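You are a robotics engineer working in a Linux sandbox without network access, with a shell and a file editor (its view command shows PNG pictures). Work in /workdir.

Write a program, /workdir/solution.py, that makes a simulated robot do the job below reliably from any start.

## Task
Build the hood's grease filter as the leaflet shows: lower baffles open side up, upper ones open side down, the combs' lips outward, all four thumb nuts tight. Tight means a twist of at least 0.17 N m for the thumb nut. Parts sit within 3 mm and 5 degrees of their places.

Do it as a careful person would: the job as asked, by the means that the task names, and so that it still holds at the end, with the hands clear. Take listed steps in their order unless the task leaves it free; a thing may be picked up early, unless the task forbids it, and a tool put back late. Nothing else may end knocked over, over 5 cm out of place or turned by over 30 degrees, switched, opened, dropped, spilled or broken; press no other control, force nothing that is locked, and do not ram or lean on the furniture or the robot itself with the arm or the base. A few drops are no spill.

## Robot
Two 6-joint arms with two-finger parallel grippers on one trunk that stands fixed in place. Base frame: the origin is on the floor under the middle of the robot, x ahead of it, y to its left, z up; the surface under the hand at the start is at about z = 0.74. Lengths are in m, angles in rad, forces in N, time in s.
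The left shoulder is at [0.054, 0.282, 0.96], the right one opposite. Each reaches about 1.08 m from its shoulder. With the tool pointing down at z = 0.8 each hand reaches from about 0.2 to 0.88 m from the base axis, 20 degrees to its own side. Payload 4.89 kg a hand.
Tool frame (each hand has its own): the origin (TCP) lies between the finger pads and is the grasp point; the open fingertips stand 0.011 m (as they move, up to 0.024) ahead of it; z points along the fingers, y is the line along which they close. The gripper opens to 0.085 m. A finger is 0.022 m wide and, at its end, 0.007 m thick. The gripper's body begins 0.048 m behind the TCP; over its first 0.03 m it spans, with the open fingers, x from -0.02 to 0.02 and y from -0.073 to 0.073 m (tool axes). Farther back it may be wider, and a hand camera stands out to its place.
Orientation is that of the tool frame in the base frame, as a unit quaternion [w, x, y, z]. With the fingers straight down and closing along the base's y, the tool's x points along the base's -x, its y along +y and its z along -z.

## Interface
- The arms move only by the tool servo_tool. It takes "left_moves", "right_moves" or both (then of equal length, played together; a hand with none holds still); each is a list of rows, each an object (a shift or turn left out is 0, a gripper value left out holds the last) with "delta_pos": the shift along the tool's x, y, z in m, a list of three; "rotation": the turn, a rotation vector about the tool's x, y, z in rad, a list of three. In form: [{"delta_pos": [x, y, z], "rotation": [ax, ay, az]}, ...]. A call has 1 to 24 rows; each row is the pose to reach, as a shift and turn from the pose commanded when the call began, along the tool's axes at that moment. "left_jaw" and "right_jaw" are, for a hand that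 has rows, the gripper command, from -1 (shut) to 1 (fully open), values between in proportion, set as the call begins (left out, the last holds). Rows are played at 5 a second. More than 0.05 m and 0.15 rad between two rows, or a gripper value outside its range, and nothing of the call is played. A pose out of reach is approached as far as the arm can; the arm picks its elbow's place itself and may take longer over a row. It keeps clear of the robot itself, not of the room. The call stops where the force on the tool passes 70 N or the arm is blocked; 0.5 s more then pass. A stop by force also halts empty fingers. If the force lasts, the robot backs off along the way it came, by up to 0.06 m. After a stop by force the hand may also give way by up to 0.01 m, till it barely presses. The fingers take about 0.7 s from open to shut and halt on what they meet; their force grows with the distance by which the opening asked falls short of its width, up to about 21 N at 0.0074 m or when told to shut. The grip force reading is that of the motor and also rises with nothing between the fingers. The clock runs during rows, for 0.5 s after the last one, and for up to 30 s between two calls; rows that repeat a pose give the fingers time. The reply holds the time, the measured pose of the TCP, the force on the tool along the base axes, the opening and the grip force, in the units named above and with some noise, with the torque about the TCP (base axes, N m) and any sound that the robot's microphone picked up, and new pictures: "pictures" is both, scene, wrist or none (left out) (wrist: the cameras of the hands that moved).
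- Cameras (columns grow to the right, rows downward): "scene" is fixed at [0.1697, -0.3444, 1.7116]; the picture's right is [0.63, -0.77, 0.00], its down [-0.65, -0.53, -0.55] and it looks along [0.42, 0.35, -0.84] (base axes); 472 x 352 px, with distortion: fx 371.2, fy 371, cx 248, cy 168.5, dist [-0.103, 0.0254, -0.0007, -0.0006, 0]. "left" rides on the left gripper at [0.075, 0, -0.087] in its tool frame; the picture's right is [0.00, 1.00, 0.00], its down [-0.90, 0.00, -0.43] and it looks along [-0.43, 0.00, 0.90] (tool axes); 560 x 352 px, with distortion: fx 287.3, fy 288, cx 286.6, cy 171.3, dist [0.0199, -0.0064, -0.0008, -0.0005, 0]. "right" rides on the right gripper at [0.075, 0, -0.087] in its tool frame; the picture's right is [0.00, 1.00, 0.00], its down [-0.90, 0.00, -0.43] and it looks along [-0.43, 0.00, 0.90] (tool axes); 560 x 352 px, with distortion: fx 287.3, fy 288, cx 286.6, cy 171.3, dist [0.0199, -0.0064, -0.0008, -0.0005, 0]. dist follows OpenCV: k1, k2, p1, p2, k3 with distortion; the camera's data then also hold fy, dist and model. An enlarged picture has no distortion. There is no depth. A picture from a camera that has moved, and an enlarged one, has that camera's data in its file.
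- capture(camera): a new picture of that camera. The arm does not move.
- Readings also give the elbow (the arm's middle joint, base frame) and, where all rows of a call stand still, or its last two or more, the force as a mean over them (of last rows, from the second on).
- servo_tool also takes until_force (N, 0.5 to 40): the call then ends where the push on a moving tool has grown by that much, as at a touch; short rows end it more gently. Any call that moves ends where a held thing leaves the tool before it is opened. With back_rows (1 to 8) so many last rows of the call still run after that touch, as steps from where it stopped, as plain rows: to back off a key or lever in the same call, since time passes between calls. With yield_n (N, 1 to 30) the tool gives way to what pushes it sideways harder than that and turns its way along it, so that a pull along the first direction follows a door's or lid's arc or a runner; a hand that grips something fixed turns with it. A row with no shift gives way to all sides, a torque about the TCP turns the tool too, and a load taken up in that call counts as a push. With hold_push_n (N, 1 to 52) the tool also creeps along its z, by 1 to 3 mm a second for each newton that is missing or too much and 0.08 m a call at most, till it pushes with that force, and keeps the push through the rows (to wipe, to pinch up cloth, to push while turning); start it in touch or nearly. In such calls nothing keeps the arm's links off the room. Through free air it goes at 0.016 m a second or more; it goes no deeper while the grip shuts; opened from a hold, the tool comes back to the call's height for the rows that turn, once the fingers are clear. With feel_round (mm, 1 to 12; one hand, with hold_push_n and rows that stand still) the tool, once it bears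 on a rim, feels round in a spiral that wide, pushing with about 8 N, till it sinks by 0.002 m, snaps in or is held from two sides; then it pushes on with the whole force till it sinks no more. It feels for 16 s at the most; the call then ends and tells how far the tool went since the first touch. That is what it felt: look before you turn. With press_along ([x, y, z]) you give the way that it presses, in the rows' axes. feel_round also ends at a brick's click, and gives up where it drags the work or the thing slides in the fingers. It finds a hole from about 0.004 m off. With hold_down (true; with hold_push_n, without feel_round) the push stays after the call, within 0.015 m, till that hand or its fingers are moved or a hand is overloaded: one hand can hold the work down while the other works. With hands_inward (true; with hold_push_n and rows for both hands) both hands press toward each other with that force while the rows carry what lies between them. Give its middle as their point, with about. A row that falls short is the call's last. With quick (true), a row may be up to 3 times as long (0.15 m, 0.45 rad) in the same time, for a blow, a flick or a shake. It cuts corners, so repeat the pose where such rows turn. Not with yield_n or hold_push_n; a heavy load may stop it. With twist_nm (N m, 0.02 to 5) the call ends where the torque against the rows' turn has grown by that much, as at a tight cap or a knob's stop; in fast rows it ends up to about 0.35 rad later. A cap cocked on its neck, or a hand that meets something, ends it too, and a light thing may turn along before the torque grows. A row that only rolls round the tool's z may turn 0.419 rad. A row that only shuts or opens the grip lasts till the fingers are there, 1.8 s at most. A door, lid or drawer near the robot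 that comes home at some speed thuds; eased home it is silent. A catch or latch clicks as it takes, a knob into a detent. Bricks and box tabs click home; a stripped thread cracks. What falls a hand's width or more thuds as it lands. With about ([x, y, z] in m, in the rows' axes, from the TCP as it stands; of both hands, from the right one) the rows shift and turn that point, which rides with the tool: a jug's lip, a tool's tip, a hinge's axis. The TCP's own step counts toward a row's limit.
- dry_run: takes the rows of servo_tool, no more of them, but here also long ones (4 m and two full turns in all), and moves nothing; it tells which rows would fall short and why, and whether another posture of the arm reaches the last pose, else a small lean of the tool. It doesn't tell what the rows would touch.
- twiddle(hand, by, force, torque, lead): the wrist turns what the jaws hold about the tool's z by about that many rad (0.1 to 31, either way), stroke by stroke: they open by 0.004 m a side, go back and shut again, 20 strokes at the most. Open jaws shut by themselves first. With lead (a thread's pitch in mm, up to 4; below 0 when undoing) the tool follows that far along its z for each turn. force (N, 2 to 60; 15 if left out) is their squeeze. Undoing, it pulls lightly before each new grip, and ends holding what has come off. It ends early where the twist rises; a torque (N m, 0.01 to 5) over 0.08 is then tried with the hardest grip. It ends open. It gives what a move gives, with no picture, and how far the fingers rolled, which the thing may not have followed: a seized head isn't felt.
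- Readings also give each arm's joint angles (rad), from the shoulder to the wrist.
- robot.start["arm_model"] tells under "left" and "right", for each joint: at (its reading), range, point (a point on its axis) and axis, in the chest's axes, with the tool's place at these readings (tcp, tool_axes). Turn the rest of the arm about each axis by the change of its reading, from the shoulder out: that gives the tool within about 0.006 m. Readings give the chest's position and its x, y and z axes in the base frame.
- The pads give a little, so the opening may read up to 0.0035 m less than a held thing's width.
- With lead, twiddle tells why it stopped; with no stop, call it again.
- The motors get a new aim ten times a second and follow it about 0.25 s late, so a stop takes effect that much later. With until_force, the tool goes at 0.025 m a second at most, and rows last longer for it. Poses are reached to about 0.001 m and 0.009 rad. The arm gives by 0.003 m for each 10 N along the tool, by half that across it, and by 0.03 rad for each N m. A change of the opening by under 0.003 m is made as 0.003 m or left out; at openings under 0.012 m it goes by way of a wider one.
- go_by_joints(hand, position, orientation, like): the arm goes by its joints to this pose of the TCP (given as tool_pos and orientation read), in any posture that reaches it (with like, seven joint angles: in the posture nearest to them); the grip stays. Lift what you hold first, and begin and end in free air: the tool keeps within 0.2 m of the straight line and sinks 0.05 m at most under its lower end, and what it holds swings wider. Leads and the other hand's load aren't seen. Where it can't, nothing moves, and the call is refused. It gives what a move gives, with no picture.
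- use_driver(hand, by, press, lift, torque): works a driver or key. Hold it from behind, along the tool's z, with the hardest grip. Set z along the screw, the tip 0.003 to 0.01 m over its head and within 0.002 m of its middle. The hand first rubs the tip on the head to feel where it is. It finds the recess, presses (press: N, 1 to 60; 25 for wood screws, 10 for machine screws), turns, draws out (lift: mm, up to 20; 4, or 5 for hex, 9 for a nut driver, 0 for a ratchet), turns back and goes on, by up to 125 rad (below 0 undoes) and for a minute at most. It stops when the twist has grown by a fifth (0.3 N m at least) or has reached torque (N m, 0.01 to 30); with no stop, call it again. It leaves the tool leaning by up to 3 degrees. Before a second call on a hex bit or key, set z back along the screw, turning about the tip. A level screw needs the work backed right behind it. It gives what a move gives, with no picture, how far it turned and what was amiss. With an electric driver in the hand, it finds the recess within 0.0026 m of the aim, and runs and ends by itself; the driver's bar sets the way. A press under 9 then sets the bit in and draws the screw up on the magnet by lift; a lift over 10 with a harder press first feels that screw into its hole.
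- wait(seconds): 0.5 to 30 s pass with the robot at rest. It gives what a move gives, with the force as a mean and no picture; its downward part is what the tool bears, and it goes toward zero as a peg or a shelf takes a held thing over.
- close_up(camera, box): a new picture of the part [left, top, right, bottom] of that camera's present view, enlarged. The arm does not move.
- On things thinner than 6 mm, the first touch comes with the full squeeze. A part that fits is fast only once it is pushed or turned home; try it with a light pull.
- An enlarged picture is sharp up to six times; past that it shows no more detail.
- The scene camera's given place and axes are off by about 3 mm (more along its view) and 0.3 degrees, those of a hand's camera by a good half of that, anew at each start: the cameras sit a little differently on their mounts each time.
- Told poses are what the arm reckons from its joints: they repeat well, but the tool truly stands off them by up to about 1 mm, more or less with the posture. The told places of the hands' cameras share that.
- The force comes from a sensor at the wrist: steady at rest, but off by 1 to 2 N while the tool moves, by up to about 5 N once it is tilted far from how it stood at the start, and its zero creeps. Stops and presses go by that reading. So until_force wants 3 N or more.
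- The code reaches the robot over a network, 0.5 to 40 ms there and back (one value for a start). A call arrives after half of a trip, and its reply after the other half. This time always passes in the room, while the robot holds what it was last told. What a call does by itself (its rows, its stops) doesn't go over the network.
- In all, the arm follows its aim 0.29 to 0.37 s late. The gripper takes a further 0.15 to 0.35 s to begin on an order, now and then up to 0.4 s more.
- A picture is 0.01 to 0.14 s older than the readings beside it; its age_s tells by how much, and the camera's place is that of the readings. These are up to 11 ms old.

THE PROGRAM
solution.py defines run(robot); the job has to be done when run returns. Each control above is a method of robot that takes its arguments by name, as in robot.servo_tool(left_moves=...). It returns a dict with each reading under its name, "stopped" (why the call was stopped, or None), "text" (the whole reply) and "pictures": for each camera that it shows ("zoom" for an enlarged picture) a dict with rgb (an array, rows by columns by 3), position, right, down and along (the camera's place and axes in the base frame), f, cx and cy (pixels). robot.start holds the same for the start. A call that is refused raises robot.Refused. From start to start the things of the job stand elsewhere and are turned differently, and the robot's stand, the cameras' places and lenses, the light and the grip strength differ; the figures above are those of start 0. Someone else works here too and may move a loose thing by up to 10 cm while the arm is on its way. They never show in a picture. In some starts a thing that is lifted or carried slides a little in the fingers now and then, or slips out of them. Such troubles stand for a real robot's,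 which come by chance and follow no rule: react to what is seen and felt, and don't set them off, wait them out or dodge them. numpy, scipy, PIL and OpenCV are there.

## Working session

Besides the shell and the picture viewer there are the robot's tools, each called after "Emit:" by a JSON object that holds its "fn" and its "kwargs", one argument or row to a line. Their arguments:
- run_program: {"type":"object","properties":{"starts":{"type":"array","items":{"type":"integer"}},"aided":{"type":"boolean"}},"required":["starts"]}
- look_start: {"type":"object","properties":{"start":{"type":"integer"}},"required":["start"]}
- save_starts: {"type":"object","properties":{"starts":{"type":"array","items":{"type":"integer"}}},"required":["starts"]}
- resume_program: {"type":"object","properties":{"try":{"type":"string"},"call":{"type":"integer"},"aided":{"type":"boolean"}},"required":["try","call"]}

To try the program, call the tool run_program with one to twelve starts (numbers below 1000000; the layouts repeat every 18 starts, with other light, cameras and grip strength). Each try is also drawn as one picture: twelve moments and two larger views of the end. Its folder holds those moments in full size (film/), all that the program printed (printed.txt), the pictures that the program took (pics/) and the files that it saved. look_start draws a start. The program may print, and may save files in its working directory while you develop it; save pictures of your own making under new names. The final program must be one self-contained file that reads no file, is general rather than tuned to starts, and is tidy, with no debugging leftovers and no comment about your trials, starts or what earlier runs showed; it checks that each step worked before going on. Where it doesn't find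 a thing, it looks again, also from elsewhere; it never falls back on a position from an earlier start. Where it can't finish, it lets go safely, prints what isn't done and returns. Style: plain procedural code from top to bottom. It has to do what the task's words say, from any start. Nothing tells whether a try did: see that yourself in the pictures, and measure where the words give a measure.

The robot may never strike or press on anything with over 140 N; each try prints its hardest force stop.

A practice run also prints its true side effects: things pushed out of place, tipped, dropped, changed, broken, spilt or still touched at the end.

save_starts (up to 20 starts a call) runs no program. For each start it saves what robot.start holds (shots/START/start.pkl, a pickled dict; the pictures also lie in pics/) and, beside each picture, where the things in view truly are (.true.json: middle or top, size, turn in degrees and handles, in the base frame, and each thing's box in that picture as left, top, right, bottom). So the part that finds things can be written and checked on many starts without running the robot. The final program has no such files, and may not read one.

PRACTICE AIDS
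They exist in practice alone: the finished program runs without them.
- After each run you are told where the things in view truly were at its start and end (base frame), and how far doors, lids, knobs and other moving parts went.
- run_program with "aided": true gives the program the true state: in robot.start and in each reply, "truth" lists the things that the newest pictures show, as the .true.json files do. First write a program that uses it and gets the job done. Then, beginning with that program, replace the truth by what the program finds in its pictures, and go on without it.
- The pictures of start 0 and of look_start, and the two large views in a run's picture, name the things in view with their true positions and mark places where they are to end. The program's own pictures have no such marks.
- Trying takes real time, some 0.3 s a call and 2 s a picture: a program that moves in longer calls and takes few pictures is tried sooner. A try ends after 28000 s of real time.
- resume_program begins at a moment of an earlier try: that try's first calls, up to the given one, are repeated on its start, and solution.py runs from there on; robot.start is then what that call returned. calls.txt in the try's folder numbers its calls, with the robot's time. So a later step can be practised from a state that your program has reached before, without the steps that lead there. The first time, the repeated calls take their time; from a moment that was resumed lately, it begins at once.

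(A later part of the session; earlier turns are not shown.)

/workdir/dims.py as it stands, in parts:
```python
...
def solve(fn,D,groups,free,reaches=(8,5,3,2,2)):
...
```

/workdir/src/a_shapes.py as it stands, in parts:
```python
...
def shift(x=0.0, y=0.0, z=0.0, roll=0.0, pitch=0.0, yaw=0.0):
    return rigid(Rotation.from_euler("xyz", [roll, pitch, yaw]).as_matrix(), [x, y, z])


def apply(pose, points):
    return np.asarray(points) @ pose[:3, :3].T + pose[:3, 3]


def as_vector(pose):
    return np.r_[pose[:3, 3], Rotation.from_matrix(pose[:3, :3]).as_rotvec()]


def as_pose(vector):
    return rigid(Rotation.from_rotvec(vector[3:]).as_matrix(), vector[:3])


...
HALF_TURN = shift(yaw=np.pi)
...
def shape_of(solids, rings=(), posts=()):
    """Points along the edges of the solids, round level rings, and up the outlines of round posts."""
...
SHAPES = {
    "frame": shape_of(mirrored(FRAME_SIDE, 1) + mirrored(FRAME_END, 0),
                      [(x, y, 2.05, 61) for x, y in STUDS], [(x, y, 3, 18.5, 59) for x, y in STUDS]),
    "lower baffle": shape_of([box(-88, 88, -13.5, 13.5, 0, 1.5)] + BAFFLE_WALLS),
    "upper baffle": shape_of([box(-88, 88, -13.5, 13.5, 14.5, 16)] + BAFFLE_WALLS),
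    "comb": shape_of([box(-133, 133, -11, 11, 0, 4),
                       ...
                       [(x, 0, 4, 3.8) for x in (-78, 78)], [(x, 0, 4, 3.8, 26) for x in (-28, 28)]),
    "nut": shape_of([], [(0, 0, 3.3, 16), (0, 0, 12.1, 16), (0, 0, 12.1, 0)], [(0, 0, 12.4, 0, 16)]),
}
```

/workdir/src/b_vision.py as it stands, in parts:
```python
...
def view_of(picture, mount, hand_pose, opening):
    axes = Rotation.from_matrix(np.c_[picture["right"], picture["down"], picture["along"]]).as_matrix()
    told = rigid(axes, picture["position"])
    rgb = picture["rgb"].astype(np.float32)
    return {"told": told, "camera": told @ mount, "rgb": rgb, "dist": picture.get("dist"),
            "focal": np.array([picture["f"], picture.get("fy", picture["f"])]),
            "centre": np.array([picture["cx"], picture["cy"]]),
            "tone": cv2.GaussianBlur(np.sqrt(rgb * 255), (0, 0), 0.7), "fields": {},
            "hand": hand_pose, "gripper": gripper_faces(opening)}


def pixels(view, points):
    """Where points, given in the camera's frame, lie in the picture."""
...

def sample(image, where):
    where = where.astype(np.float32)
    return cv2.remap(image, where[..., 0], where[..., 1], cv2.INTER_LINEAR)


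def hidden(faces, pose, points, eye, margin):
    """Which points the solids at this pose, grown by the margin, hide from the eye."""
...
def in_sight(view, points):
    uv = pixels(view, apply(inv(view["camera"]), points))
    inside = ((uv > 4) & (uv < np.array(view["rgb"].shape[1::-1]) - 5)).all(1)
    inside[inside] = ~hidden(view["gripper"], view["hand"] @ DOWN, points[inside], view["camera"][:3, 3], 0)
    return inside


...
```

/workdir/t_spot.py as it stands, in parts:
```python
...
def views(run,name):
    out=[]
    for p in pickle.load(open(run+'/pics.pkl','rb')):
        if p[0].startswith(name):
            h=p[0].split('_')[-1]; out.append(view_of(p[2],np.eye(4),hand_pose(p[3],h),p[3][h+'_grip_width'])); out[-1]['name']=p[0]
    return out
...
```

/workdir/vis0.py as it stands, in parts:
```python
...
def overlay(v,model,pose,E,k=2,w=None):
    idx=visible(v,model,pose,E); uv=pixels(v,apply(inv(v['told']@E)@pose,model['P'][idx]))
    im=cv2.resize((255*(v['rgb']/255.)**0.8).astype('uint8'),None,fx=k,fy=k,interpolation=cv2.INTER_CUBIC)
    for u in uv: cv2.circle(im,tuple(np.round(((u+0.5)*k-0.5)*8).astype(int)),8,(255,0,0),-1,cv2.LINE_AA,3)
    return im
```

```bash
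cd /workdir && cat vis0.py dims2.py t_spot.py lay.py mont.py pm.py ex7.py; ls runs/009_start4 runs/009_start4/pics
```

```text
import numpy as np, cv2
from scipy.spatial import ConvexHull
from scipy.spatial.transform import Rotation as Rot
from scipy import ndimage as ndi

def prism(outline, lo, hi, axis):
    ring=np.array(outline,float)
    return np.array([np.insert(ring,axis,end,axis=1) for end in (lo,hi)])/1000
def box(x0,x1,y0,y1,z0,z1):
    return prism([(x0,y0),(x1,y0),(x1,y1),(x0,y1)],z0,z1,2)
def tooth(x,y0,y1,z0,half,top,zs,z1):
    return prism([(x-half,z0),(x+half,z0),(x+half,zs),(x+top,z1),(x-top,z1),(x-half,zs)],y0,y1,1)
def mirrored(solids,axis):
    f=np.ones(3); f[axis]=-1
    return solids+[s*f for s in solids]
def hulls(solids):
    out=np.tile([0,0,0,-1.0],(len(solids),8,1))
    for i,s in enumerate(solids):
        eq=np.unique(ConvexHull(s.reshape(-1,3)).equations.round(7),axis=0)
        out[i,:len(eq)]=eq
    return out
def edges(solids,rings,counts=None):
    P=[];T=[];cn=[]
    k=0
    for s in solids:
        n=s.shape[1]
        for i in range(n):
            for a,b in ((s[0,i],s[0,i-1]),(s[1,i],s[1,i-1]),(s[0,i],s[1,i])):
                L=np.linalg.norm(b-a)
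                m=counts[k] if counts else int(L/(0.002 if L<0.04 else 0.004)); k+=1; cn.append(m)
                if m:
                    P.append(a+np.outer((np.arange(m)+0.5)/m,b-a)); T.append(np.tile((b-a)/L,(m,1)))
    for x,y,z,r in rings:
        a=np.arange(20)*np.pi/10
        P.append(np.c_[x+r*np.cos(a),y+r*np.sin(a),z+0*a]/1000); T.append(np.c_[-np.sin(a),np.cos(a),0*a])
    return np.vstack(P),np.vstack(T),cn
def build(solids,rings=(),like=None):
    P,T,cn=edges(solids,rings,like and like['cn'])
    if like: return dict(like,P=P[like['keep']],T=T[like['keep']])
    H=hulls(solids)
    u=np.cross(T,[0.31,0.53,0.79]); u/=np.linalg.norm(u,axis=1)[:,None]; v=np.cross(T,u)
    inside=sum(((P+0.0002*(np.cos(a)*u+np.sin(a)*v))@H[...,:3].transpose(0,2,1)+H[:,None,:,3]<0).all(2).any(0).astype(int) for a in np.arange(16)*np.pi/8)
    keep=(inside!=8)&(inside<16)
    keep[len(P)-20*len(rings):]=True
    return dict(P=P[keep],T=T[keep],H=H,cn=cn,keep=keep)
def hidden(H,P,eye,margin=0.0001):
    a=P@H[...,:3].transpose(0,2,1)+H[:,None,:,3]+margin
    b=(H[...,:3]@eye+H[...,3]+margin)[:,None,:]
    with np.errstate(divide='ignore',invalid='ignore'):
        t=a/(a-b)
    first=np.where((a>0)&(b<=0),t,0).max(2); last=np.where((a<=0)&(b>0),t,1).min(2)
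    return ((first<last)&~((a>0)&(b>0)).any(2)).any(0)
def T4(R,p):
    M=np.eye(4); M[:3,:3]=R; M[:3,3]=p; return M
def twist(v): return T4(Rot.from_rotvec(v[3:]).as_matrix(),v[:3])
def flat(x,y,z,yaw): return twist([x,y,z,0,0,yaw])
def apply(M,P): return P@M[:3,:3].T+M[:3,3]
inv=np.linalg.inv
def mkview(p,S=None,h=None):
    R=Rot.from_matrix(np.c_[p['right'],p['down'],p['along']]).as_matrix()
    v=dict(told=T4(R,p['position']),f=np.array([p['f'],p.get('fy',p['f'])]),c=np.array([p['cx'],p['cy']]),dist=p.get('dist'),rgb=p['rgb'])
    v['img']=cv2.GaussianBlur(np.sqrt(p['rgb'].astype(np.float32)*255),(0,0),0.7)
    if S:
        w,x,y,z=S[h+'_orientation']; v['tool']=T4(Rot.from_quat([x,y,z,w]).as_matrix(),S[h+'_tool_pos']); v['width']=S[h+'_grip_width']
        w=v['width']*500; tip=tip_ahead(v['width'])*1000
        v['hand']=hulls(mirrored([box(-13,13,w-0.5,w+10,tip-30,tip+1.5),box(-15,15,w-1,w+20,tip-45,tip-16),box(-21,21,w-1,w+36,-50,tip-35)],1)+[box(-22,22,-75,75,-80,-46)])
    return v
def tip_ahead(w): return np.sqrt(0.0575**2-(w/2-0.0055)**2)-0.033
def pixels(v,C):
    q=C[:,:2]/np.maximum(C[:,2:],1e-3)
    if v['dist'] is not None:
        k1,k2,p1,p2,_=v['dist']; x,y=q.T; r=np.minimum(x*x+y*y,2.5); g=1+k1*r+k2*r*r
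        q=np.c_[x*g+2*p1*x*y+p2*(r+2*x*x),y*g+p1*(r+2*y*y)+2*p2*x*y]
    return q*v['f']+v['c']
def visible(v,model,pose,E):
    cam=v['told']@E; M=inv(cam)@pose
    uv=pixels(v,apply(M,model['P'])); hgt,wid=v['img'].shape[:2]
    idx=np.flatnonzero((uv[:,0]>4)&(uv[:,0]<wid-5)&(uv[:,1]>4)&(uv[:,1]<hgt-5))
    idx=idx[~hidden(model['H'],model['P'][idx],inv(M)[:3,3])]
    if 'hand' in v:
        N=inv(v['tool'])
        idx=idx[~hidden(v['hand'],apply(N@pose,model['P'][idx]),(N@cam)[:3,3])]
    return idx
def measure(v,model,pose,E,idx,reach):
    M=inv(v['told']@E)@pose
    P=model['P'][idx]
    uv=pixels(v,apply(M,P)); t=pixels(v,apply(M,P+1e-4*model['T'][idx]))-uv
    ln=np.linalg.norm(t,axis=1); t/=ln[:,None]+1e-9; n=np.c_[-t[:,1],t[:,0]]
    s=np.arange(-reach-1.5,reach+1.51,0.5)
    prof=0
    for k in (-1,0,1):
        q=(uv[:,None]+k*t[:,None]+s[None,:,None]*n[:,None]).astype(np.float32)
        prof=prof+cv2.remap(v['img'],q[...,0],q[...,1],cv2.INTER_CUBIC,borderMode=cv2.BORDER_REPLICATE)/3
    g=np.linalg.norm(prof[:,2:]-prof[:,:-2],axis=2); s=s[1:-1]
    a,b,c=g[:,:-2],g[:,1:-1],g[:,2:]
    peak=(b>a)&(b>=c)&(b>4)
    sc=np.where(peak,np.sqrt(np.minimum(b,40))*np.exp(-0.5*(s[1:-1]/(0.6*reach))**2),0)
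    j=sc.argmax(1); r=np.arange(len(j))
    off=s[1:-1][j]+0.25*(a[r,j]-c[r,j])/(a[r,j]-2*b[r,j]+c[r,j]-1e-6)
    w=np.where(sc[r,j]>0,np.minimum(b[r,j],20)/20,0)*(ln>0.3e-4*v['f'][0]/np.linalg.norm(apply(M,P),axis=1))
    return uv+np.where(w>0,off,0)[:,None]*n,n,w
def overlay(v,model,pose,E,k=2,w=None):
    idx=visible(v,model,pose,E); uv=pixels(v,apply(inv(v['told']@E)@pose,model['P'][idx]))
    im=cv2.resize((255*(v['rgb']/255.)**0.8).astype('uint8'),None,fx=k,fy=k,interpolation=cv2.INTER_CUBIC)
    for u in uv: cv2.circle(im,tuple(np.round(((u+0.5)*k-0.5)*8).astype(int)),8,(255,0,0),-1,cv2.LINE_AA,3)
    return im
from dims import *
import vis0
DF=dict(L=136,W=92.5,ledge=66.3,wi=89,floor=2.5,wh=17.8,wt=90.7,wc=12.5,pitch=46,ty=72,tb=7,tt=4.3,ts=6,th=11,bx=116,ei=133,by=68,bh=18.5,el=110,ef=2.5,eh=17,sx=122,sy=78,sh=61,sr=2.05)
def comb(d):
    s=[box(-d['L'],d['L'],-d['w'],d['w2'],0,d['b']),prism([(d['w2'],0),(d['lo'],0),(d['lo'],d['lh']),(d['lt'],d['lh']),(d['w2'],d['lc'])],-d['L'],d['L'],0)]
    s+=[tooth(46*(i-2),-d['w'],d['w2'],d['b'],d['tb'],d['tt'],d['ts'],d['th']) for i in range(5)]
    s+=mirrored([box(d['p0'],d['p1'],-d['w'],d['w2'],d['b'],20),box(d['p2'],d['L'],-d['w'],d['w2'],d['b'],20)],0)
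    return s,[(a*d['hx'],0,d['b'],d['hr']) for a in (-1,1)]
DC=dict(L=133,w=11,w2=11,b=4,lo=14.5,lh=15,lt=12.7,lc=10,tb=7,tt=4.3,ts=8,th=12.5,p0=107,p1=115,p2=129,hx=122,hr=4.2)
def rail(d): return [box(-d['L'],d['L'],-d['w'],d['w'],0,8)],[(a*d['hx'],0,8,d['hr']) for a in (-1,1)]
def baffle(d): return [box(-88,88,-d['w'],d['w'],0,d['b'])]+mirrored([box(-88,88,d['w']-d['t'],d['w'],d['b'],d['h'])],1),[]
def handle(d):
    c=d['c']; w=d['bw']
    return [box(-d['L'],d['L'],-d['w'],d['w'],0,d['t']),prism([(-w,d['z0']+c),(c-w,d['z0']),(w-c,d['z0']),(w,d['z0']+c),(w,38-c),(w-c,38),(c-w,38),(-w,38-c)][::1][:0]+[(-w,d['z0']),(w,d['z0']),(w,38-c),(w-c,38),(c-w,38),(-w,38-c)],-d['bl'],d['bl'],0)],[(a*d['hx'],0,d['t'],d['hr']) for a in (-1,1)]
if __name__=='__main__':
    vs=load('runs/005_start0',('fcorner','fmid','fcorner2'))+load('runs/004_start0',('frametop',))+load('runs/006_start0',('cal_left',))
    G=[dict(views=vs,pose=flat(0.660,0.130,0.74,-np.pi/2),E=np.eye(4),z=0.74),dict(views=load('runs/006_start0',('cal_right',)),pose=flat(0.660,0.130,0.74,-np.pi/2),E=np.eye(4),z=0.74)]
    solve(frame,DF,G,['ts'])
    EL,ER=G[0]['E'],G[1]['E']
    ims=[]
    def go(fn,D,vs,pose,E,free,show):
        class g(dict): pass
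        for v in vs: v['told']=v['told']@E
        G=[dict(views=vs,pose=pose,E=np.eye(4),z=pose[2,3],prior=30)]
        D=solve(fn,D,G,free,(12,8,6,4,3,2,2)); m=build(*fn(D))
        ims.extend(overlay(vs[i],m,G[0]['pose'],G[0]['E'],1) for i in show)
    go(comb,DC,load('runs/005_start0',('comb',))+load('runs/004_start0',('combtop','combside')),flat(0.7918,0.464,0.7555,np.radians(93)),EL,list(DC),[0,2,3,5,6])
    go(rail,dict(L=134,w=11,hx=122,hr=4.2),load('runs/005_start0',('rail',)),flat(0.807,0.131,0.7555,np.pi/2),EL,['L','w','hr'],[1])
    go(baffle,dict(w=15,b=1.5,t=1.5,h=16),load('runs/005_start0',('baf',)),flat(0.663,0.338,0.7475,np.radians(3)),EL,['w','b','t','h'],[0])
    go(handle,dict(L=89,w=11,t=3,bw=7,c=2,z0=26,bl=40,hx=78,hr=4.2),load('runs/005_start0',('handle',)),flat(0.665,-0.362,0.748,0),ER,['L','w','t','bw','c','z0','bl','hx','hr'],[0,2,3])
    ims=[im[:350] for im in ims]; ims+=[ims[0]*0]*(-len(ims)%3)
    cv2.imwrite('pics/m.png',np.vstack([np.hstack(ims[i:i+3]) for i in range(0,len(ims),3)])[...,::-1])
import pickle,sys,json,time
exec(open('src/a_shapes.py').read()+open('src/b_vision.py').read())
np.set_printoptions(precision=3,suppress=True,linewidth=150)
def hand_pose(S,h):
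    w,x,y,z=S[h+'_orientation']; return rigid(Rotation.from_quat([x,y,z,w]).as_matrix(),S[h+'_tool_pos'])@DOWN
def truth(s):
    T={}
    for c in ['scene','left','right']:
        for t in json.load(open(f'shots/{s%18}/pics/000_{c}.true.json'))['things']:
            k={'grease filter frame':'frame','spacer comb':'comb','clamp rail':'rail','filter handle':'handle','thumb nut':'nut'}.get(t['name']) or ('upper baffle' if t['tilt']>90 else 'lower baffle')
            T[(k,tuple(t['centre']))]=(k,np.array(t['centre']),np.radians(t['yaw']+(90 if 'baffle' in k else 0)),t['tilt'])
    return list(T.values())
def views(run,name):
    out=[]
    for p in pickle.load(open(run+'/pics.pkl','rb')):
        if p[0].startswith(name):
            h=p[0].split('_')[-1]; out.append(view_of(p[2],np.eye(4),hand_pose(p[3],h),p[3][h+'_grip_width'])); out[-1]['name']=p[0]
    return out
if __name__=='__main__':
  for run in sys.argv[1:]:
    s=int(run.split('start')[1]); vs=views(run,'survey'); T=truth(s); print(run)
    taken=[]
    for kind in PATCHES:
        if kind=='upper baffle': continue
        t0=time.time(); f=spot(vs,kind,np.array([0.62,0.13]),0.75,{'frame':2,'lower baffle':11,'nut':6}.get(kind,4),taken)
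        if kind=='frame': taken=[(f[0][1],0.14,0.1)]
        line=f'{kind:13s}'
        for sc,p in f:
            c=[(norm(t[1][:2]-p[:2,3]),t) for t in T if t[0][-4:]==kind[-4:]]
            if c: 
                d,t=min(c,key=lambda a:a[0]); a=np.degrees((heading(p)-t[2]+np.pi/2)%np.pi-np.pi/2)
            line+=f' {sc:.2f}:'+(f'{d*1000:.0f}mm,{a:.0f}' if c and d<0.02 else f'X({p[0,3]:.2f},{p[1,3]:.2f})')
        print(line,f'{time.time()-t0:.1f}s')
import json,pickle,sys,numpy as np
for s in map(int,sys.argv[1:]):
    d=pickle.load(open(f'shots/{s}/start.pkl','rb'))
    T={}
    for c in ['scene','left','right']:
        for t in json.load(open(f'shots/{s}/pics/000_{c}.true.json'))['things']:
            T[(t['name'],tuple(t['centre']))]=t
    print('START',s,d['left_tool_pos'],d['right_tool_pos'],d['chest position'],d['pictures']['scene']['position'])
    for k in sorted(T,key=lambda k:(k[0],k[1][1])):
        t=T[k]; print('  ',t['name'],t['centre'],t['size'],t['yaw'],t['tilt'],t['foot_top_z'],{a:b for a,b in t.items() if a not in('name','centre','size','yaw','tilt','foot_top_z','box')} or '')
import sys
from PIL import Image
out=sys.argv[1]; cols=int(sys.argv[2]); fs=sys.argv[3:]
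ims=[]
for f in fs:
    rot=f.endswith('@'); f=f.rstrip('@'); im=Image.open(f).convert('RGB')
    ims.append(im.rotate(180) if rot else im)
w=max(i.width for i in ims); h=max(i.height for i in ims)
W=Image.new('RGB',(w*cols,h*((len(ims)+cols-1)//cols)))
for i,im in enumerate(ims): W.paste(im,((i%cols)*w,(i//cols)*h))
W.save(out)
import sys,pickle,numpy as np
from PIL import Image
P=pickle.load(open(sys.argv[1]+'/pics.pkl','rb')); out=sys.argv[2]; cols=int(sys.argv[3]); names=sys.argv[4].split(',')
zo='zoom' in names
ims=[p[2]['rgb'] for p in P if p[0] in names and (not zo or p[1]=='zoom')]
print([i for i,p in enumerate(P) if p[0] in names and (not zo or p[1]=='zoom')])
g=float(sys.argv[5]) if len(sys.argv)>5 else 1
ims=[Image.fromarray((255*(i/255.)**g).astype('uint8')) for i in ims]
w=max(i.width for i in ims); h=max(i.height for i in ims)
W=Image.new('RGB',(w*cols,h*((len(ims)+cols-1)//cols)))
for i,im in enumerate(ims): W.paste(im,((i%cols)*w,(i//cols)*h))
W.save(out)
import pickle
PICS=[]
def shot(job,h,name,area=None,**kw):
    robot=job['robot']
    r=robot.close_up(camera=h,box=area) if area else robot.capture(camera=h)
    for c,p in r['pictures'].items(): PICS.append((name+'_'+h,c,p,{k:v for k,v in job['now'].items() if k not in('arm_model','pictures','truth')},kw))
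    return r
def run(robot):
    job={'robot':robot,'now':dict(robot.start)}
    T=list(robot.start['truth'])
    def more(r):
        for t in r.get('truth',[]):
            if all(norm(np.array(t['centre'])-u['centre'])>0.01 for u in T): T.append(t)
    move(job,'right',shift(0.45,-0.5,1.08))
    for x,y in [(0.48,0.2),(0.48,0.58),(0.73,0.55),(0.73,0.2)]:
        move(job,'left',camera_at(x,y,1.16,0,0.2)); more(shot(job,'left','survey'))
    def looks(h):
      rng=np.random.default_rng(1)
      for t in list(T):
        c=np.array(t['centre'])
        k={'grease filter frame':'frame','spacer comb':'comb','clamp rail':'rail','filter handle':'handle','thumb nut':'nut'}.get(t['name']) or ('upper baffle' if t['tilt']>90 else 'lower baffle')
        if (h=='right')!=(k in('upper baffle','handle','nut')) or k=='frame': continue
        if k=='upper baffle' and rng.random()<0.4: continue
        yaw=np.radians(t['yaw']+(90 if 'baffle' in k else 0)); yaw=(yaw+np.pi/2)%np.pi-np.pi/2
        if k in('comb','rail'): yaw=yaw%np.pi-np.pi
        if k=='nut': yaw=0
        p=shift(c[0],c[1],0.87,yaw=yaw)@shift(-0.04 if k in('comb','rail') else 0.0)
        if k in('comb','rail'): p[2,3]=0.90
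        move(job,h,p); shot(job,h,'look',kind=k,truth=t)
        if k=='nut': shot(job,h,'lookz',[180,60,380,186],kind=k,truth=t)
    move(job,'left',shift(0.6,0.3,0.95))
    move(job,'left',shift(0.45,0.55,1.08))
    for x,y in [(0.48,-0.35),(0.68,-0.35),(0.66,-0.1),(0.48,-0.1)]:
        move(job,'right',camera_at(x,y,1.16,0,0.2)); more(shot(job,'right','survey'))
    fr=[t for t in T if 'frame' in t['name']][0]
    r0=[t for t in T if 'baffle' in t['name'] and t['tilt']>90]; r0=max(r0,key=lambda t:t['centre'][1])['centre']
    move(job,'right',camera_at(r0[0]-0.03,r0[1]+0.06,1.03,0,0.3)); more(shot(job,'right','nuts'))
    move(job,'right',camera_at(r0[0]+0.03,r0[1]+0.07,1.05,0,0.4)); 
    T=[]
    for b in ([170,0,400,145],[170,110,400,255],[170,200,400,345]): more(shot(job,'right','nuts2',b))
    T=[t for t in T if 'nut' in t['name']]
    print([(t['centre'],t['tilt'],t['yaw'],t['foot_top_z']) for t in T], T[0]['size'])
    for t in T:
        c=t['centre']
        if t['tilt']>3:
          for yaw in (0,-1.57,1.57):
            move(job,'right',shift(c[0],c[1],0.84,yaw=yaw)@shift(-0.01)); shot(job,'right','lying',[215,110,355,198],truth=t)
    looks('right')
    pickle.dump(PICS,open('pics.pkl','wb')); pickle.dump(T,open('truth.pkl','wb'))
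runs/009_start4:
calls.txt
film
film.png
pics
printed.txt
solution.py

runs/009_start4/pics:
000_left.json
000_left.png
000_right.json
000_right.png
000_scene.json
000_scene.png
003_left.json
003_left.png
006_left.json
006_left.png
008_left.json
008_left.png
010_left.json
010_left.png
016_right.json
016_right.png
018_right.json
018_right.png
020_right.json
020_right.png
023_right.json
023_right.png
025_right.json
025_right.png
027_zoom.json
027_zoom.png
028_zoom.json
028_zoom.png
029_zoom.json
029_zoom.png
```

View /workdir/start0/pics/000_scene.png

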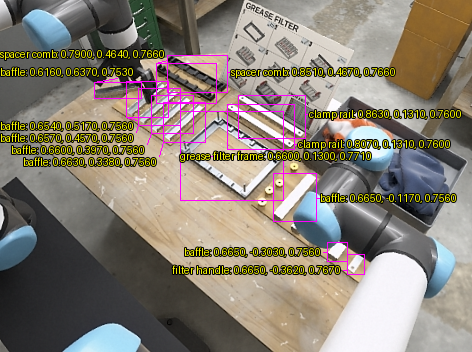

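```bash
cd /workdir && fs=""; for s in 1 15 4 6 7 8 9 11; do d=runs/009_start$s/pics; fs="$fs $(ls $d/*_right.png | tail -1)"; done; python3 mont.py pics/m.png 3 $fs; python3 -c "
from PIL import Image; print(Image.open('pics/m.png').size)"
```

```text
(1680, 1056)
```

View /workdir/pics/m.png

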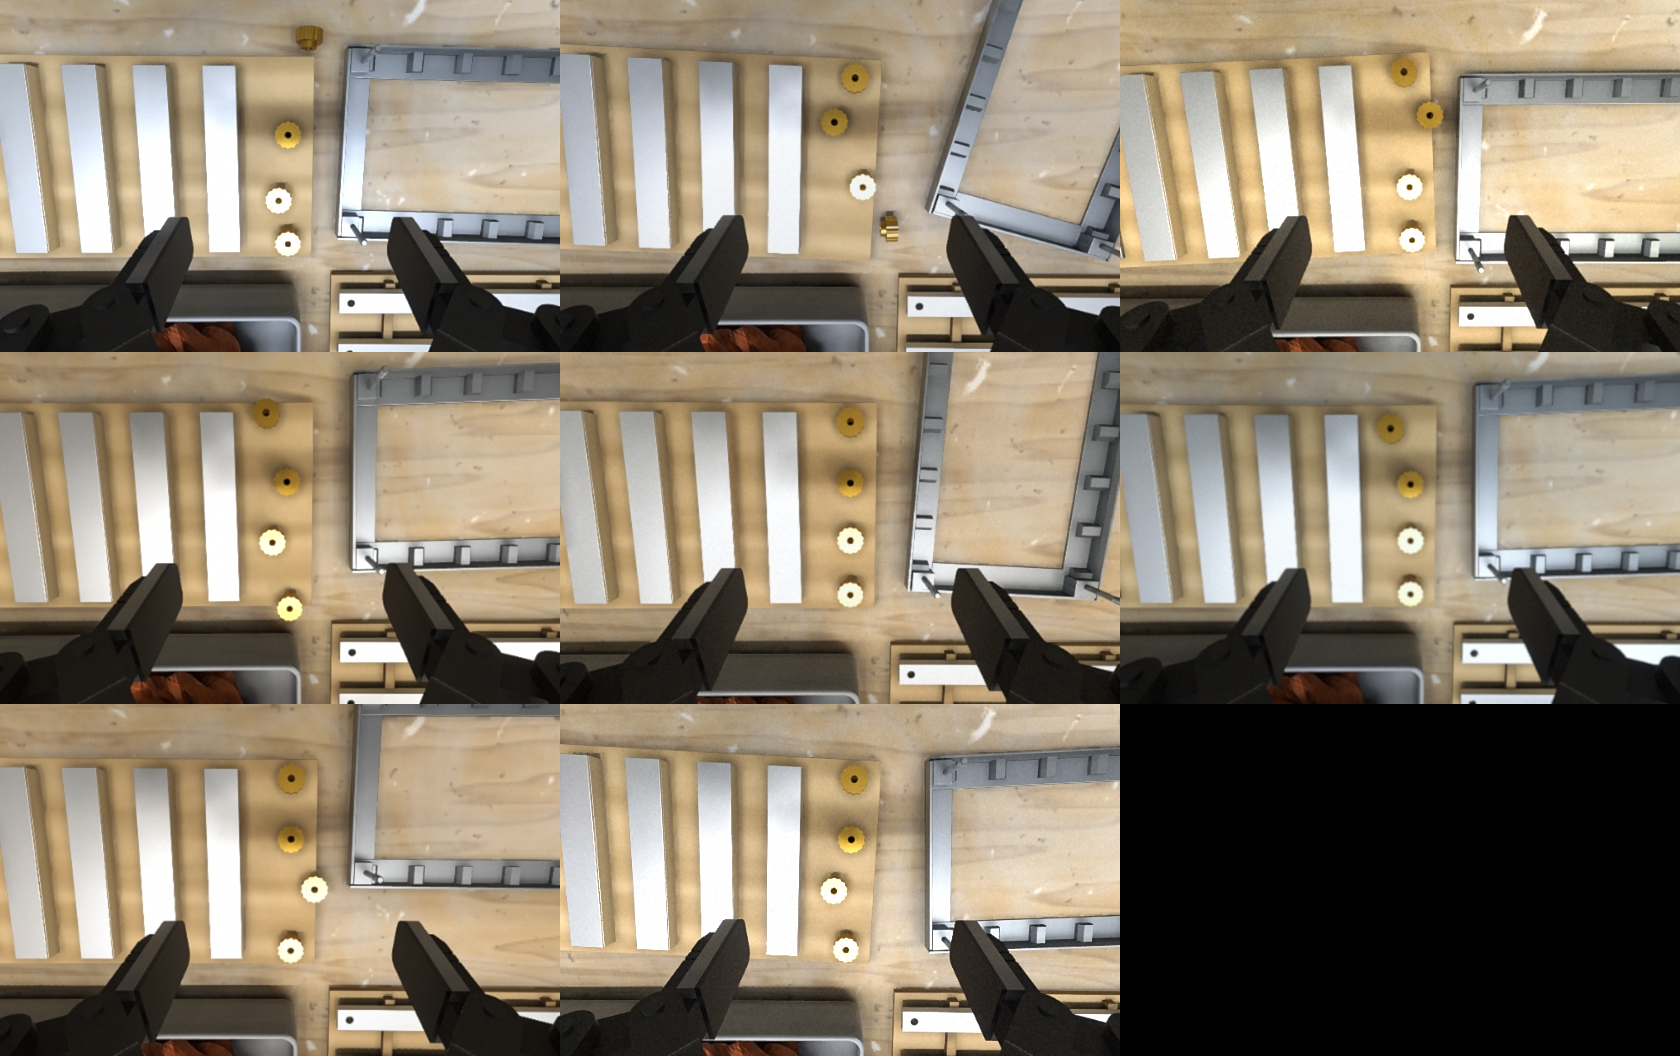

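```bash
cd /workdir && ls runs/009_start1/pics runs/009_start15/pics | tr '\n' ' '; python3 mont.py pics/m.png 3 $(ls runs/009_start1/pics/*_zoom.png) $(ls runs/009_start15/pics/*_zoom.png); cat $(ls runs/009_start15/pics/*_zoom.json | tail -1)
```

```text
runs/009_start1/pics: 000_left.json 000_left.png 000_right.json 000_right.png 000_scene.json 000_scene.png 003_left.json 003_left.png 006_left.json 006_left.png 008_left.json 008_left.png 011_left.json 011_left.png 016_right.json 016_right.png 018_right.json 018_right.png 020_right.json 020_right.png 023_right.json 023_right.png 025_right.json 025_right.png 027_zoom.json 027_zoom.png 028_zoom.json 028_zoom.png 029_zoom.json 029_zoom.png  runs/009_start15/pics: 000_left.json 000_left.png 000_right.json 000_right.png 000_scene.json 000_scene.png 003_left.json 003_left.png 006_left.json 006_left.png 008_left.json 008_left.png 011_left.json 011_left.png 016_right.json 016_right.png 018_right.json 018_right.png 020_right.json 020_right.png 023_right.json 023_right.png 025_right.json 025_right.png 027_zoom.json 027_zoom.png 028_zoom.json 028_zoom.png 029_zoom.json 029_zoom.png {"position": [0.6446, -0.0526, 1.0524], "right": [0.0031, 1.0, 0.0007], "down": [0.999, -0.0032, 0.0438], "along": [0.0438, 0.0006, -0.999], "f": 698.8, "cx": 283.6, "cy": -69.5, "age_s": 0.035}
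```

View /workdir/pics/m.png

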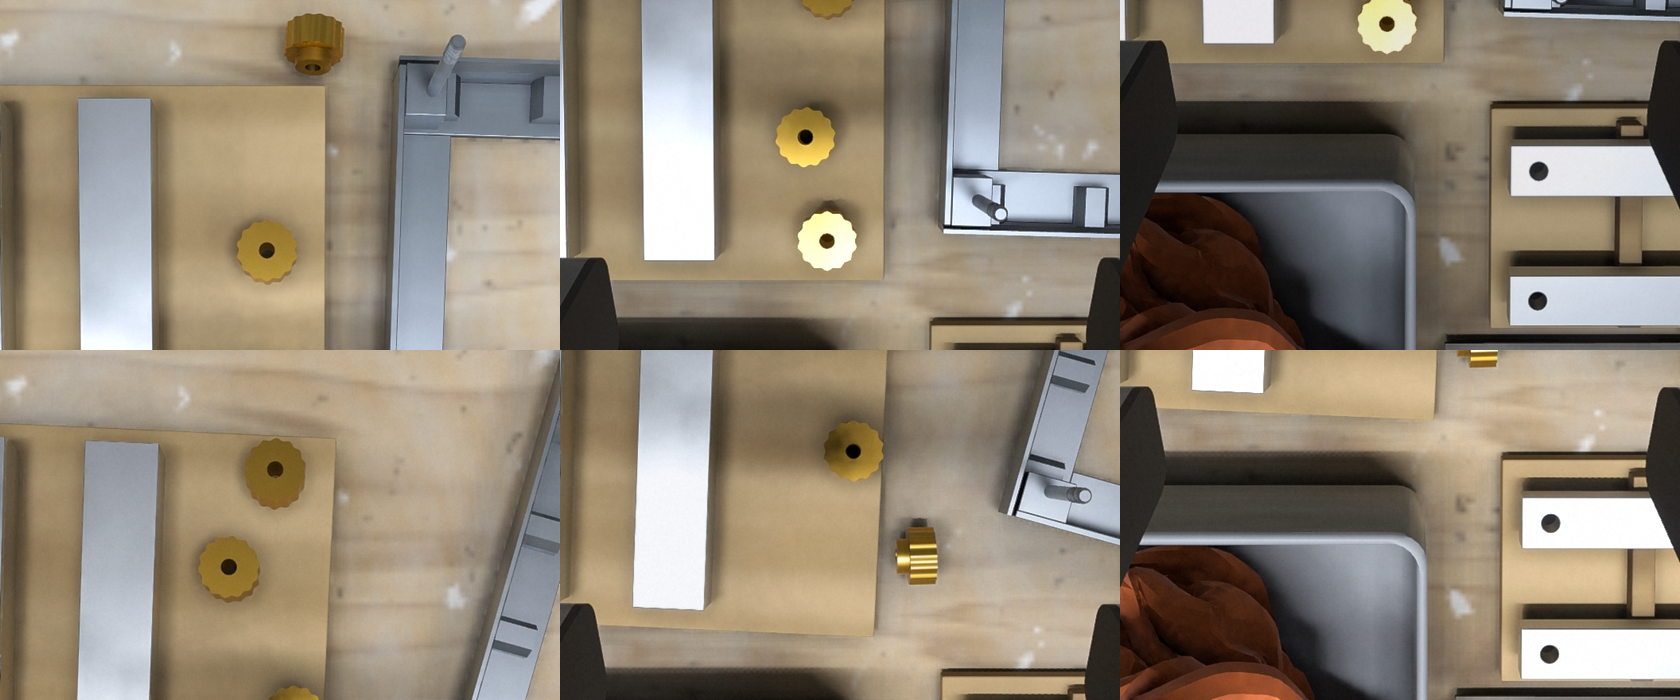

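```bash
cd /workdir && python3 - <<'E'
import re
s=open('src/a_shapes.py').read()
s=s.replace('''    "nut": shape_of([], [(0, 0, 3.3, 16), (0, 0, 12.1, 16), (0, 0, 12.1, 0)], [(0, 0, 12.4, 0, 16)]),''','''    "nut": shape_of([], [(0, 0, 3.3, 16), (0, 0, 12.1, 16), (0, 0, 12.1, 5), (0, 0, 7, 0), (0, 0, 3.3, 0)],
                    [(0, 0, 12.3, 5, 16), (0, 0, 7, 0, 5)]),''')
open('src/a_shapes.py','w').write(s)
E
cat > src/c_fit.py <<'E'


# ---------------------------------------------------------------- fitting edges

DIRECTIONS = 12


def edge_distances(view):
    """For each direction of an edge's normal, every pixel's distance from the nearest such edge."""
    if "distances" not in view:
        dx, dy = (cv2.Sobel(view["tone"], cv2.CV_32F, *order) / 8 for order in ((1, 0), (0, 1)))
        xx, xy, yy = (dx * dx).sum(2), (dx * dy).sum(2), (dy * dy).sum(2)
        angle = np.arctan2(2 * xy, xx - yy) / 2
        strength = np.sqrt((xx + yy + np.hypot(xx - yy, 2 * xy)) / 2)
        slopes = [(16 * strength * part(angle)).astype(np.int16) for part in (np.cos, np.sin)]
        edges = cv2.Canny(*slopes, 16 * view["faint"], 24 * view["faint"], L2gradient=True) > 0
        view["distances"] = np.array([
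            cv2.distanceTransform((~edges | (np.cos(2 * (angle - normal)) < 0.83)).astype(np.uint8), cv2.DIST_L2, 3)
            for normal in np.arange(DIRECTIONS) * np.pi / DIRECTIONS]).astype(np.float16)
    return view["distances"]


def outline(view, kind, pose, others):
    """The points of a shape that show in the view, in its own frame, and the edges' normals in the picture."""
    shape, eye = SHAPES[kind], view["camera"][:3, 3]
    own_eye = apply(inv(pose), eye)
    aside = np.cross(shape["ways"], own_eye - shape["points"])
    points = shape["points"] + shape["bulge"][:, None] * aside / norm(aside, axis=1)[:, None]
    seen = np.flatnonzero(in_sight(view, apply(pose, points)))
    seen = seen[~hidden(shape["faces"], np.eye(4), points[seen], own_eye, -0.0001)]
    for other, other_pose in others:
        seen = seen[~hidden(SHAPES[other]["faces"], other_pose, apply(pose, points[seen]), eye, 0.001)]
    points, ways = points[seen], shape["ways"][seen]
    inward = inv(view["camera"]) @ pose
    along = pixels(view, apply(inward, points + 0.0001 * ways)) - pixels(view, apply(inward, points))
    length = norm(along, axis=1)
    broadside = length * norm(apply(inward, points), axis=1) > 0.00003 * view["focal"][0]
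    return points[broadside], (along[:, ::-1] * (-1, 1) / (length[:, None] + 1e-9))[broadside]


def edge_offsets(view, where, normals, reach):
    """How far along its normal the picture's edge lies from each point, and how clear that edge is."""
    steps = np.arange(-reach - 1.5, reach + 1.51, 0.5)
    lines = where[:, None] + steps[:, None] * normals[:, None]
    along = (normals[:, ::-1] * (-1, 1))[:, None]
    profile = sum(sample(view["tone"], lines + side * along, cv2.INTER_CUBIC) for side in (-1, 0, 1)) / 3
    slope = norm(profile[:, 2:] - profile[:, :-2], axis=2)
    before, here, after = slope[:, :-2], slope[:, 1:-1], slope[:, 2:]
    peaks = (here > before) & (here >= after) & (here > view["faint"])
    merit = peaks * np.sqrt(np.minimum(here, 40)) * np.exp(-0.5 * (steps[2:-2] / (0.6 * reach)) ** 2)
    best = np.arange(len(where)), merit.argmax(1)
    offsets = steps[2:-2][best[1]] + 0.25 * (before - after)[best] / ((before - 2 * here + after)[best] - 1e-6)
    return np.where(peaks[best], offsets, reach), peaks[best] * np.minimum(here[best] / (4 * view["faint"]), 1)


def refine(views, kind, pose, guess, spread, others=(), mount_spread=None):
    """Pull the shape onto the edges near it; the guess and its spread hold what the edges leave open.

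    Returns the pose, the share of its edges that the pictures bear out, and a correction of the camera's mount.
    """
    spread = np.r_[spread, [] if mount_spread is None else mount_spread]
    state = np.r_[as_vector(inv(guess) @ pose), np.zeros(len(spread) - 6)]

    def poses_of(state):
        return guess @ as_pose(state[:6]), as_pose(state[6:]) if len(state) > 6 else np.eye(4)

    def project(view, points, state):
        pose, mount = poses_of(state)
        return pixels(view, apply(inv(view["camera"] @ mount) @ pose, points))

    support = 0.0
    for reach in ((6, 5, 4, 3) if len(state) > 6 else ()) + (3, 2, 2, 1.5):
        if reach >= 3:
            outlines = [(view, *outline(view, kind, poses_of(state)[0], others)) for view in views]
            outlines = [entry for entry in outlines if len(entry[1]) > 10]
        if not outlines:
            return pose, 0.0, np.eye(4)
        slopes, offsets, weights = [], [], []
        for view, points, normals in outlines:
            where = project(view, points, state)
            offset, clear = edge_offsets(view, where, normals, reach)
            slopes.append(np.transpose([((project(view, points, state + step) - where) * normals).sum(1) / 1e-5
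                                        for step in np.eye(len(state)) * 1e-5]) * spread)
            offsets.append(offset)
            weights.append(clear)
        slopes, offsets, weights = np.vstack(slopes), np.concatenate(offsets), np.concatenate(weights)
        change = np.zeros(len(state))
        for _ in range(4):
            trust = weights / (1 + ((offsets - slopes @ change) / (0.3 * reach)) ** 2)
            change = np.linalg.solve(slopes.T * trust @ slopes + np.eye(len(state)),
                                     slopes.T @ (trust * offsets) - state / spread)
        state = state + change * spread
        support = float(np.mean(np.sqrt(weights) * np.exp(-0.5 * ((offsets - slopes @ change) / 0.7) ** 2)))
    pose, mount = poses_of(state)
    return pose, support, mount


def locate(views, kind, guess, spread, others=()):
    """Search round the guess for the pose whose edges lie best on the pictures'; returns it and its support."""
    random = np.random.default_rng(0)
    spread = np.array(spread)
    outlines = [(view, *outline(view, kind, guess, others)) for view in views]
    outlines = [entry for entry in outlines if len(entry[1]) > 10]
    if not outlines:
        return guess, 0.0
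    thinning = 1 + sum(len(points) for _, points, _ in outlines) // 350
    tries = random.normal(size=(1200, 6)) * np.linspace(0, 1.2, 1200)[:, None]
    for width in (4, 3, 2.4, 1.9, 1.5, 1.2, 1.0):
        steps = tries * spread
        turns = Rotation.from_rotvec(steps[:, 3:]).as_matrix()
        matches = []
        for view, points, normals in outlines:
            points, normals = points[::thinning], normals[::thinning]
            moved = points @ turns.transpose(0, 2, 1) + steps[:, None, :3]
            u, v = np.moveaxis(np.rint(pixels(view, apply(inv(view["camera"]) @ guess, moved))).astype(int), 2, 0)
            way = np.rint(np.arctan2(normals[:, 1], normals[:, 0]) * DIRECTIONS / np.pi).astype(int) % DIRECTIONS
            distances = edge_distances(view)
            found = distances[way, v.clip(0, distances.shape[1] - 1), u.clip(0, distances.shape[2] - 1)]
            matches.append(1 / (1 + (found.astype(np.float32) / width) ** 2))
        merit = np.hstack(matches).mean(1) - 0.002 * (tries ** 2).sum(1)
        best = tries[np.argsort(-merit)[:40]]
        a, b, c = best[random.integers(40, size=(3, 400))]
        tries = np.vstack([best, a + 0.3 * (b - c) + random.normal(size=(400, 6)) * 0.02 * width ** 2])
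    return refine(views, kind, guess @ as_pose(best[0] * spread), guess, spread, others)[:2]
E
python3 - <<'E'
s=open('/workdir/src/b_vision.py').read()
s=s.replace('''    rgb = picture["rgb"].astype(np.float32)
''','''    rgb = picture["rgb"].astype(np.float32)
    tone = cv2.GaussianBlur(np.sqrt(rgb * 255), (0, 0), 0.7)
    grain = float(np.median(norm(np.diff(tone, axis=1), axis=2)))
''')
s=s.replace('''"tone": cv2.GaussianBlur(np.sqrt(rgb * 255), (0, 0), 0.7), "fields": {},''','''"tone": tone, "faint": max(2.5, 2.2 * grain),''')
s=s.replace('''def sample(image, where):
    where = where.astype(np.float32)
    return cv2.remap(image, where[..., 0], where[..., 1], cv2.INTER_LINEAR)''','''def sample(image, where, method=cv2.INTER_LINEAR):
    where = where.astype(np.float32)
    return cv2.remap(image, where[..., 0], where[..., 1], method, borderMode=cv2.BORDER_REPLICATE)''')
open('/workdir/src/b_vision.py','w').write(s)
s=open('/workdir/t_spot.py').read()
s=s.replace("open('src/b_vision.py').read())","open('src/b_vision.py').read()+open('src/c_fit.py').read())")
s=s.replace("out[-1]['name']=p[0]","out[-1]['name']=p[0]; out[-1]['kw']=p[4]")
s=s.replace("if __name__","""def overlay(v,items,k=1,others=()):
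    im=cv2.resize((255*(v['rgb']/255.)**0.8).astype('uint8'),None,fx=k,fy=k,interpolation=cv2.INTER_CUBIC)
    for kind,pose in items:
        P,N=outline(v,kind,pose,others)
        for u in pixels(v,apply(inv(v['camera'])@pose,P)): cv2.circle(im,tuple(np.round(((u+0.5)*k-0.5)*8).astype(int)),4 if k==1 else 7,(255,0,0),-1,cv2.LINE_AA,3)
    return im
def sheet(ims,cols,fn='pics/m.png'):
    h=max(i.shape[0] for i in ims); w=max(i.shape[1] for i in ims)
    ims=[np.pad(i,((0,h-i.shape[0]),(0,w-i.shape[1]),(0,0))) for i in ims]; ims+=[ims[0]*0]*(-len(ims)%cols)
    cv2.imwrite(fn,np.vstack([np.hstack(ims[i:i+cols]) for i in range(0,len(ims),cols)])[...,::-1])
def eul(p): return np.degrees(Rotation.from_matrix(p[:3,:3]).as_euler('xyz'))
if __name__""")
open('/workdir/t_spot.py','w').write(s)
E
cat > t_fit.py <<'E'
from t_spot import *
H={'lower baffle':8,'upper baffle':8,'comb':10,'rail':4,'handle':19,'nut':8}
rng=np.random.default_rng(0)
for run in sys.argv[1:]:
    print(run)
    for v in views(run,'look_'):
        k=v['kw']['kind']; t=v['kw']['truth']; c=np.array(t['centre'])
        if k=='nut': continue
        yaw=np.radians(t['yaw']+(90 if 'baffle' in k else 0))
        g=shift(c[0],c[1],0.756 if k in('comb','rail') else 0.746,yaw=yaw)@as_pose(rng.normal(size=6)*[.003,.003,0,0,0,.02])
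        sp=[.004,.004,.005,.1,.04,.03]
        t0=time.time(); p,s=locate([v],k,g,sp); dt=time.time()-t0
        alt={'lower baffle':'upper baffle','upper baffle':'lower baffle'}.get(k)
        s2=locate([v],alt,g,sp)[1] if alt else locate([v],k,g@HALF_TURN,sp)[1] if k=='comb' else 0
        e=v['hand'][:3,:3].T@(apply(p,[0,0,H[k]/1000])-c)*1000; a=eul(p); a[2]=(a[2]-np.degrees(yaw)+90)%180-90
        print(f'  {k:13s} {s:.2f} {s2:.2f} err',e.round(1),a.round(1),'tilt',t['tilt'],f'faint {v["faint"]:.1f} {dt:.2f}s')
E
python3 t_fit.py runs/008_start{0,16,14}
```

```text
runs/008_start0
  lower baffle  0.79 0.71 err [ 2.1 -0.2 -3.1] [-4.4 -3.6  0.4] tilt 4 faint 2.5 0.24s
  lower baffle  0.82 0.81 err [ 1.9  0.5 -3.9] [ 2.9 -0.8 -0.2] tilt 0 faint 3.3 0.14s
  lower baffle  0.80 0.70 err [-0.  -0.3 -3.4] [-2.7 -1.4 -0.2] tilt 0 faint 3.2 0.13s
  lower baffle  0.80 0.81 err [ 1.9 -0.3 -3.6] [-2.5 -0.4 -0.3] tilt 0 faint 3.0 0.14s
  lower baffle  0.80 0.71 err [ 1.7 -1.2 -3.8] [-2.8 -0.5 -0.2] tilt 0 faint 3.0 0.14s
  comb          0.75 0.68 err [ 2.4  1.7 -3.2] [-0.9  0.3 -0.3] tilt 0 faint 2.5 0.14s
  rail          0.86 0.00 err [ 2.2 -0.1 -4. ] [ 0.6 -0.4 -0. ] tilt 0 faint 2.5 0.11s
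  comb          0.72 0.66 err [ 2.2 -1.7 -2.7] [-0.1 -0.1 -0.3] tilt 0 faint 2.5 0.15s
  rail          0.86 0.00 err [ 2.2 -0.1 -4.5] [-1.5 -0.8 -0. ] tilt 0 faint 2.5 0.12s
  upper baffle  0.75 0.54 err [ 0.   1.4 -1.7] [0.6 1.3 0.1] tilt 180 faint 2.5 0.11s
  upper baffle  0.75 0.52 err [ 0.2  1.7 -1.5] [-0.4  1.4  0.1] tilt 180 faint 2.5 0.12s
  upper baffle  0.63 0.42 err [ 0.   1.3 -1.9] [0.8 1.3 0.1] tilt 180 faint 2.5 0.11s
  handle        0.85 0.00 err [-0.1  1.5 -2.1] [-0.3 -1.3  0.1] tilt 0 faint 2.5 0.14s
  handle        0.87 0.00 err [ 0.1  1.6 -2.1] [-0.2 -1.1  0.1] tilt 0 faint 2.5 0.15s
runs/008_start16
  lower baffle  0.68 0.87 err [-2.2  2.5 -8.4] [ 4.6 -0.8  0. ] tilt 23 faint 2.5 0.15s
  lower baffle  0.79 0.86 err [-1.2 -0.2 -0.5] [-3.1 -0.3 -0.2] tilt 0 faint 3.5 0.14s
  lower baffle  0.79 0.78 err [-1.1  0.  -0.7] [-2.8 -0.4 -0.2] tilt 0 faint 3.8 0.14s
  lower baffle  0.78 0.72 err [-1.1 -0.2 -0.9] [-2.6 -0.4 -0.2] tilt 0 faint 3.3 0.14s
  lower baffle  0.73 0.81 err [-1.3 -0.3 -0.8] [-2.5 -0.5 -0.3] tilt 0 faint 3.1 0.13s
  comb          0.62 0.58 err [-1.6 -1.5 -2.9] [ 0.5  1.9 -0.7] tilt 3 faint 2.8 0.15s
  rail          0.83 0.00 err [-1.3  0.5 -0.6] [ 0.7 -0.  -0.2] tilt 0 faint 2.9 0.12s
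  comb          0.66 0.61 err [-1.  -1.6 -1.1] [-0.8 -0.5 -0.2] tilt 0 faint 2.7 0.17s
  rail          0.85 0.00 err [-1.2  0.2 -0.5] [-2.  -0.2 -0.1] tilt 0 faint 2.8 0.12s
  upper baffle  0.73 0.52 err [-0.9  0.6  1.5] [ 1.2  0.3 -0.6] tilt 180 faint 3.0 0.11s
  upper baffle  0.73 0.53 err [-0.8  0.   1.3] [ 0.1  0.3 -0.6] tilt 180 faint 3.1 0.11s
  upper baffle  0.73 0.50 err [-1.3  0.3  1.6] [ 0.1  0.2 -0.7] tilt 180 faint 2.9 0.11s
  handle        0.80 0.00 err [-1.   0.5 -1.4] [-0.4 -1.7 -0.6] tilt 0 faint 2.7 0.14s
  handle        0.77 0.00 err [-1.6  0.7 -0.1] [ 0.4  0.8 -0.1] tilt 0 faint 2.5 0.14s
runs/008_start14
  lower baffle  0.65 0.74 err [ 0.7 -2.2  2.5] [-4.5  1.2  0.4] tilt 4 faint 3.8 0.14s
  lower baffle  0.73 0.79 err [ 0.3 -2.5 -2.7] [-3.  -0.2 -0. ] tilt 0 faint 5.3 0.14s
  lower baffle  0.70 0.70 err [ 0.5 -2.3 -2.7] [-3.2 -0.2  0. ] tilt 0 faint 5.1 0.14s
  lower baffle  0.67 0.63 err [ 0.6 -2.2 -3. ] [-2.5 -0.3 -0.1] tilt 0 faint 4.7 0.14s
  lower baffle  0.64 0.64 err [ 0.5 -2.3 -3.6] [-1.7 -0.5  0. ] tilt 0 faint 4.6 0.14s
  comb          0.69 0.62 err [ 0.2  0.9 -3.5] [-0.9  0.6 -0.1] tilt 0 faint 3.9 0.15s
  rail          0.86 0.00 err [ 0.5 -1.4 -2.4] [-2.5  0.2  0. ] tilt 0 faint 4.3 0.13s
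  comb          0.63 0.60 err [ 0.8 -3.4 -3.3] [-1.4 -0.7  0. ] tilt 0 faint 4.1 0.15s
  rail          0.85 0.00 err [ 0.3 -0.9 -2.7] [ 1.5 -0.1 -0. ] tilt 0 faint 4.2 0.12s
  upper baffle  0.60 0.54 err [-1.6 -1.3  2.2] [0.2 1.3 0. ] tilt 180 faint 3.0 0.12s
  upper baffle  0.71 0.48 err [-0.3 -1.4  1.3] [-0.   0.7 -0. ] tilt 180 faint 3.3 0.11s
  upper baffle  0.71 0.50 err [-0.  -1.2  1.2] [ 0.2  0.4 -0. ] tilt 180 faint 3.2 0.11s
  handle        0.84 0.00 err [-2.4 -1.4  0.5] [-0.4 -2.2  0. ] tilt 0 faint 2.9 0.14s
  handle        0.86 0.00 err [-2.1 -1.4  2.3] [0.1 0.8 0.2] tilt 0 faint 2.6 0.14s
```

```bash
cd /workdir && cat > t_show.py <<'E'
from t_spot import *
ims=[]
for run,idx in [('runs/008_start16',[0,1,5]),('runs/008_start14',[0,3,7])]:
    vs=views(run,'look_')
    for i in idx:
        v=vs[i]; k=v['kw']['kind']; t=v['kw']['truth']; c=np.array(t['centre'])
        yaw=np.radians(t['yaw']+(90 if 'baffle' in k else 0))
        g=shift(c[0],c[1],0.756 if k in('comb','rail') else 0.746,yaw=yaw)
        p,s=locate([v],k,g,[.004,.004,.005,.1,.04,.03])
        ims.append(overlay(v,[],2)[:620,330:800])
sheet(ims,3)
E
python3 t_show.py
```

```text
(no output)
```

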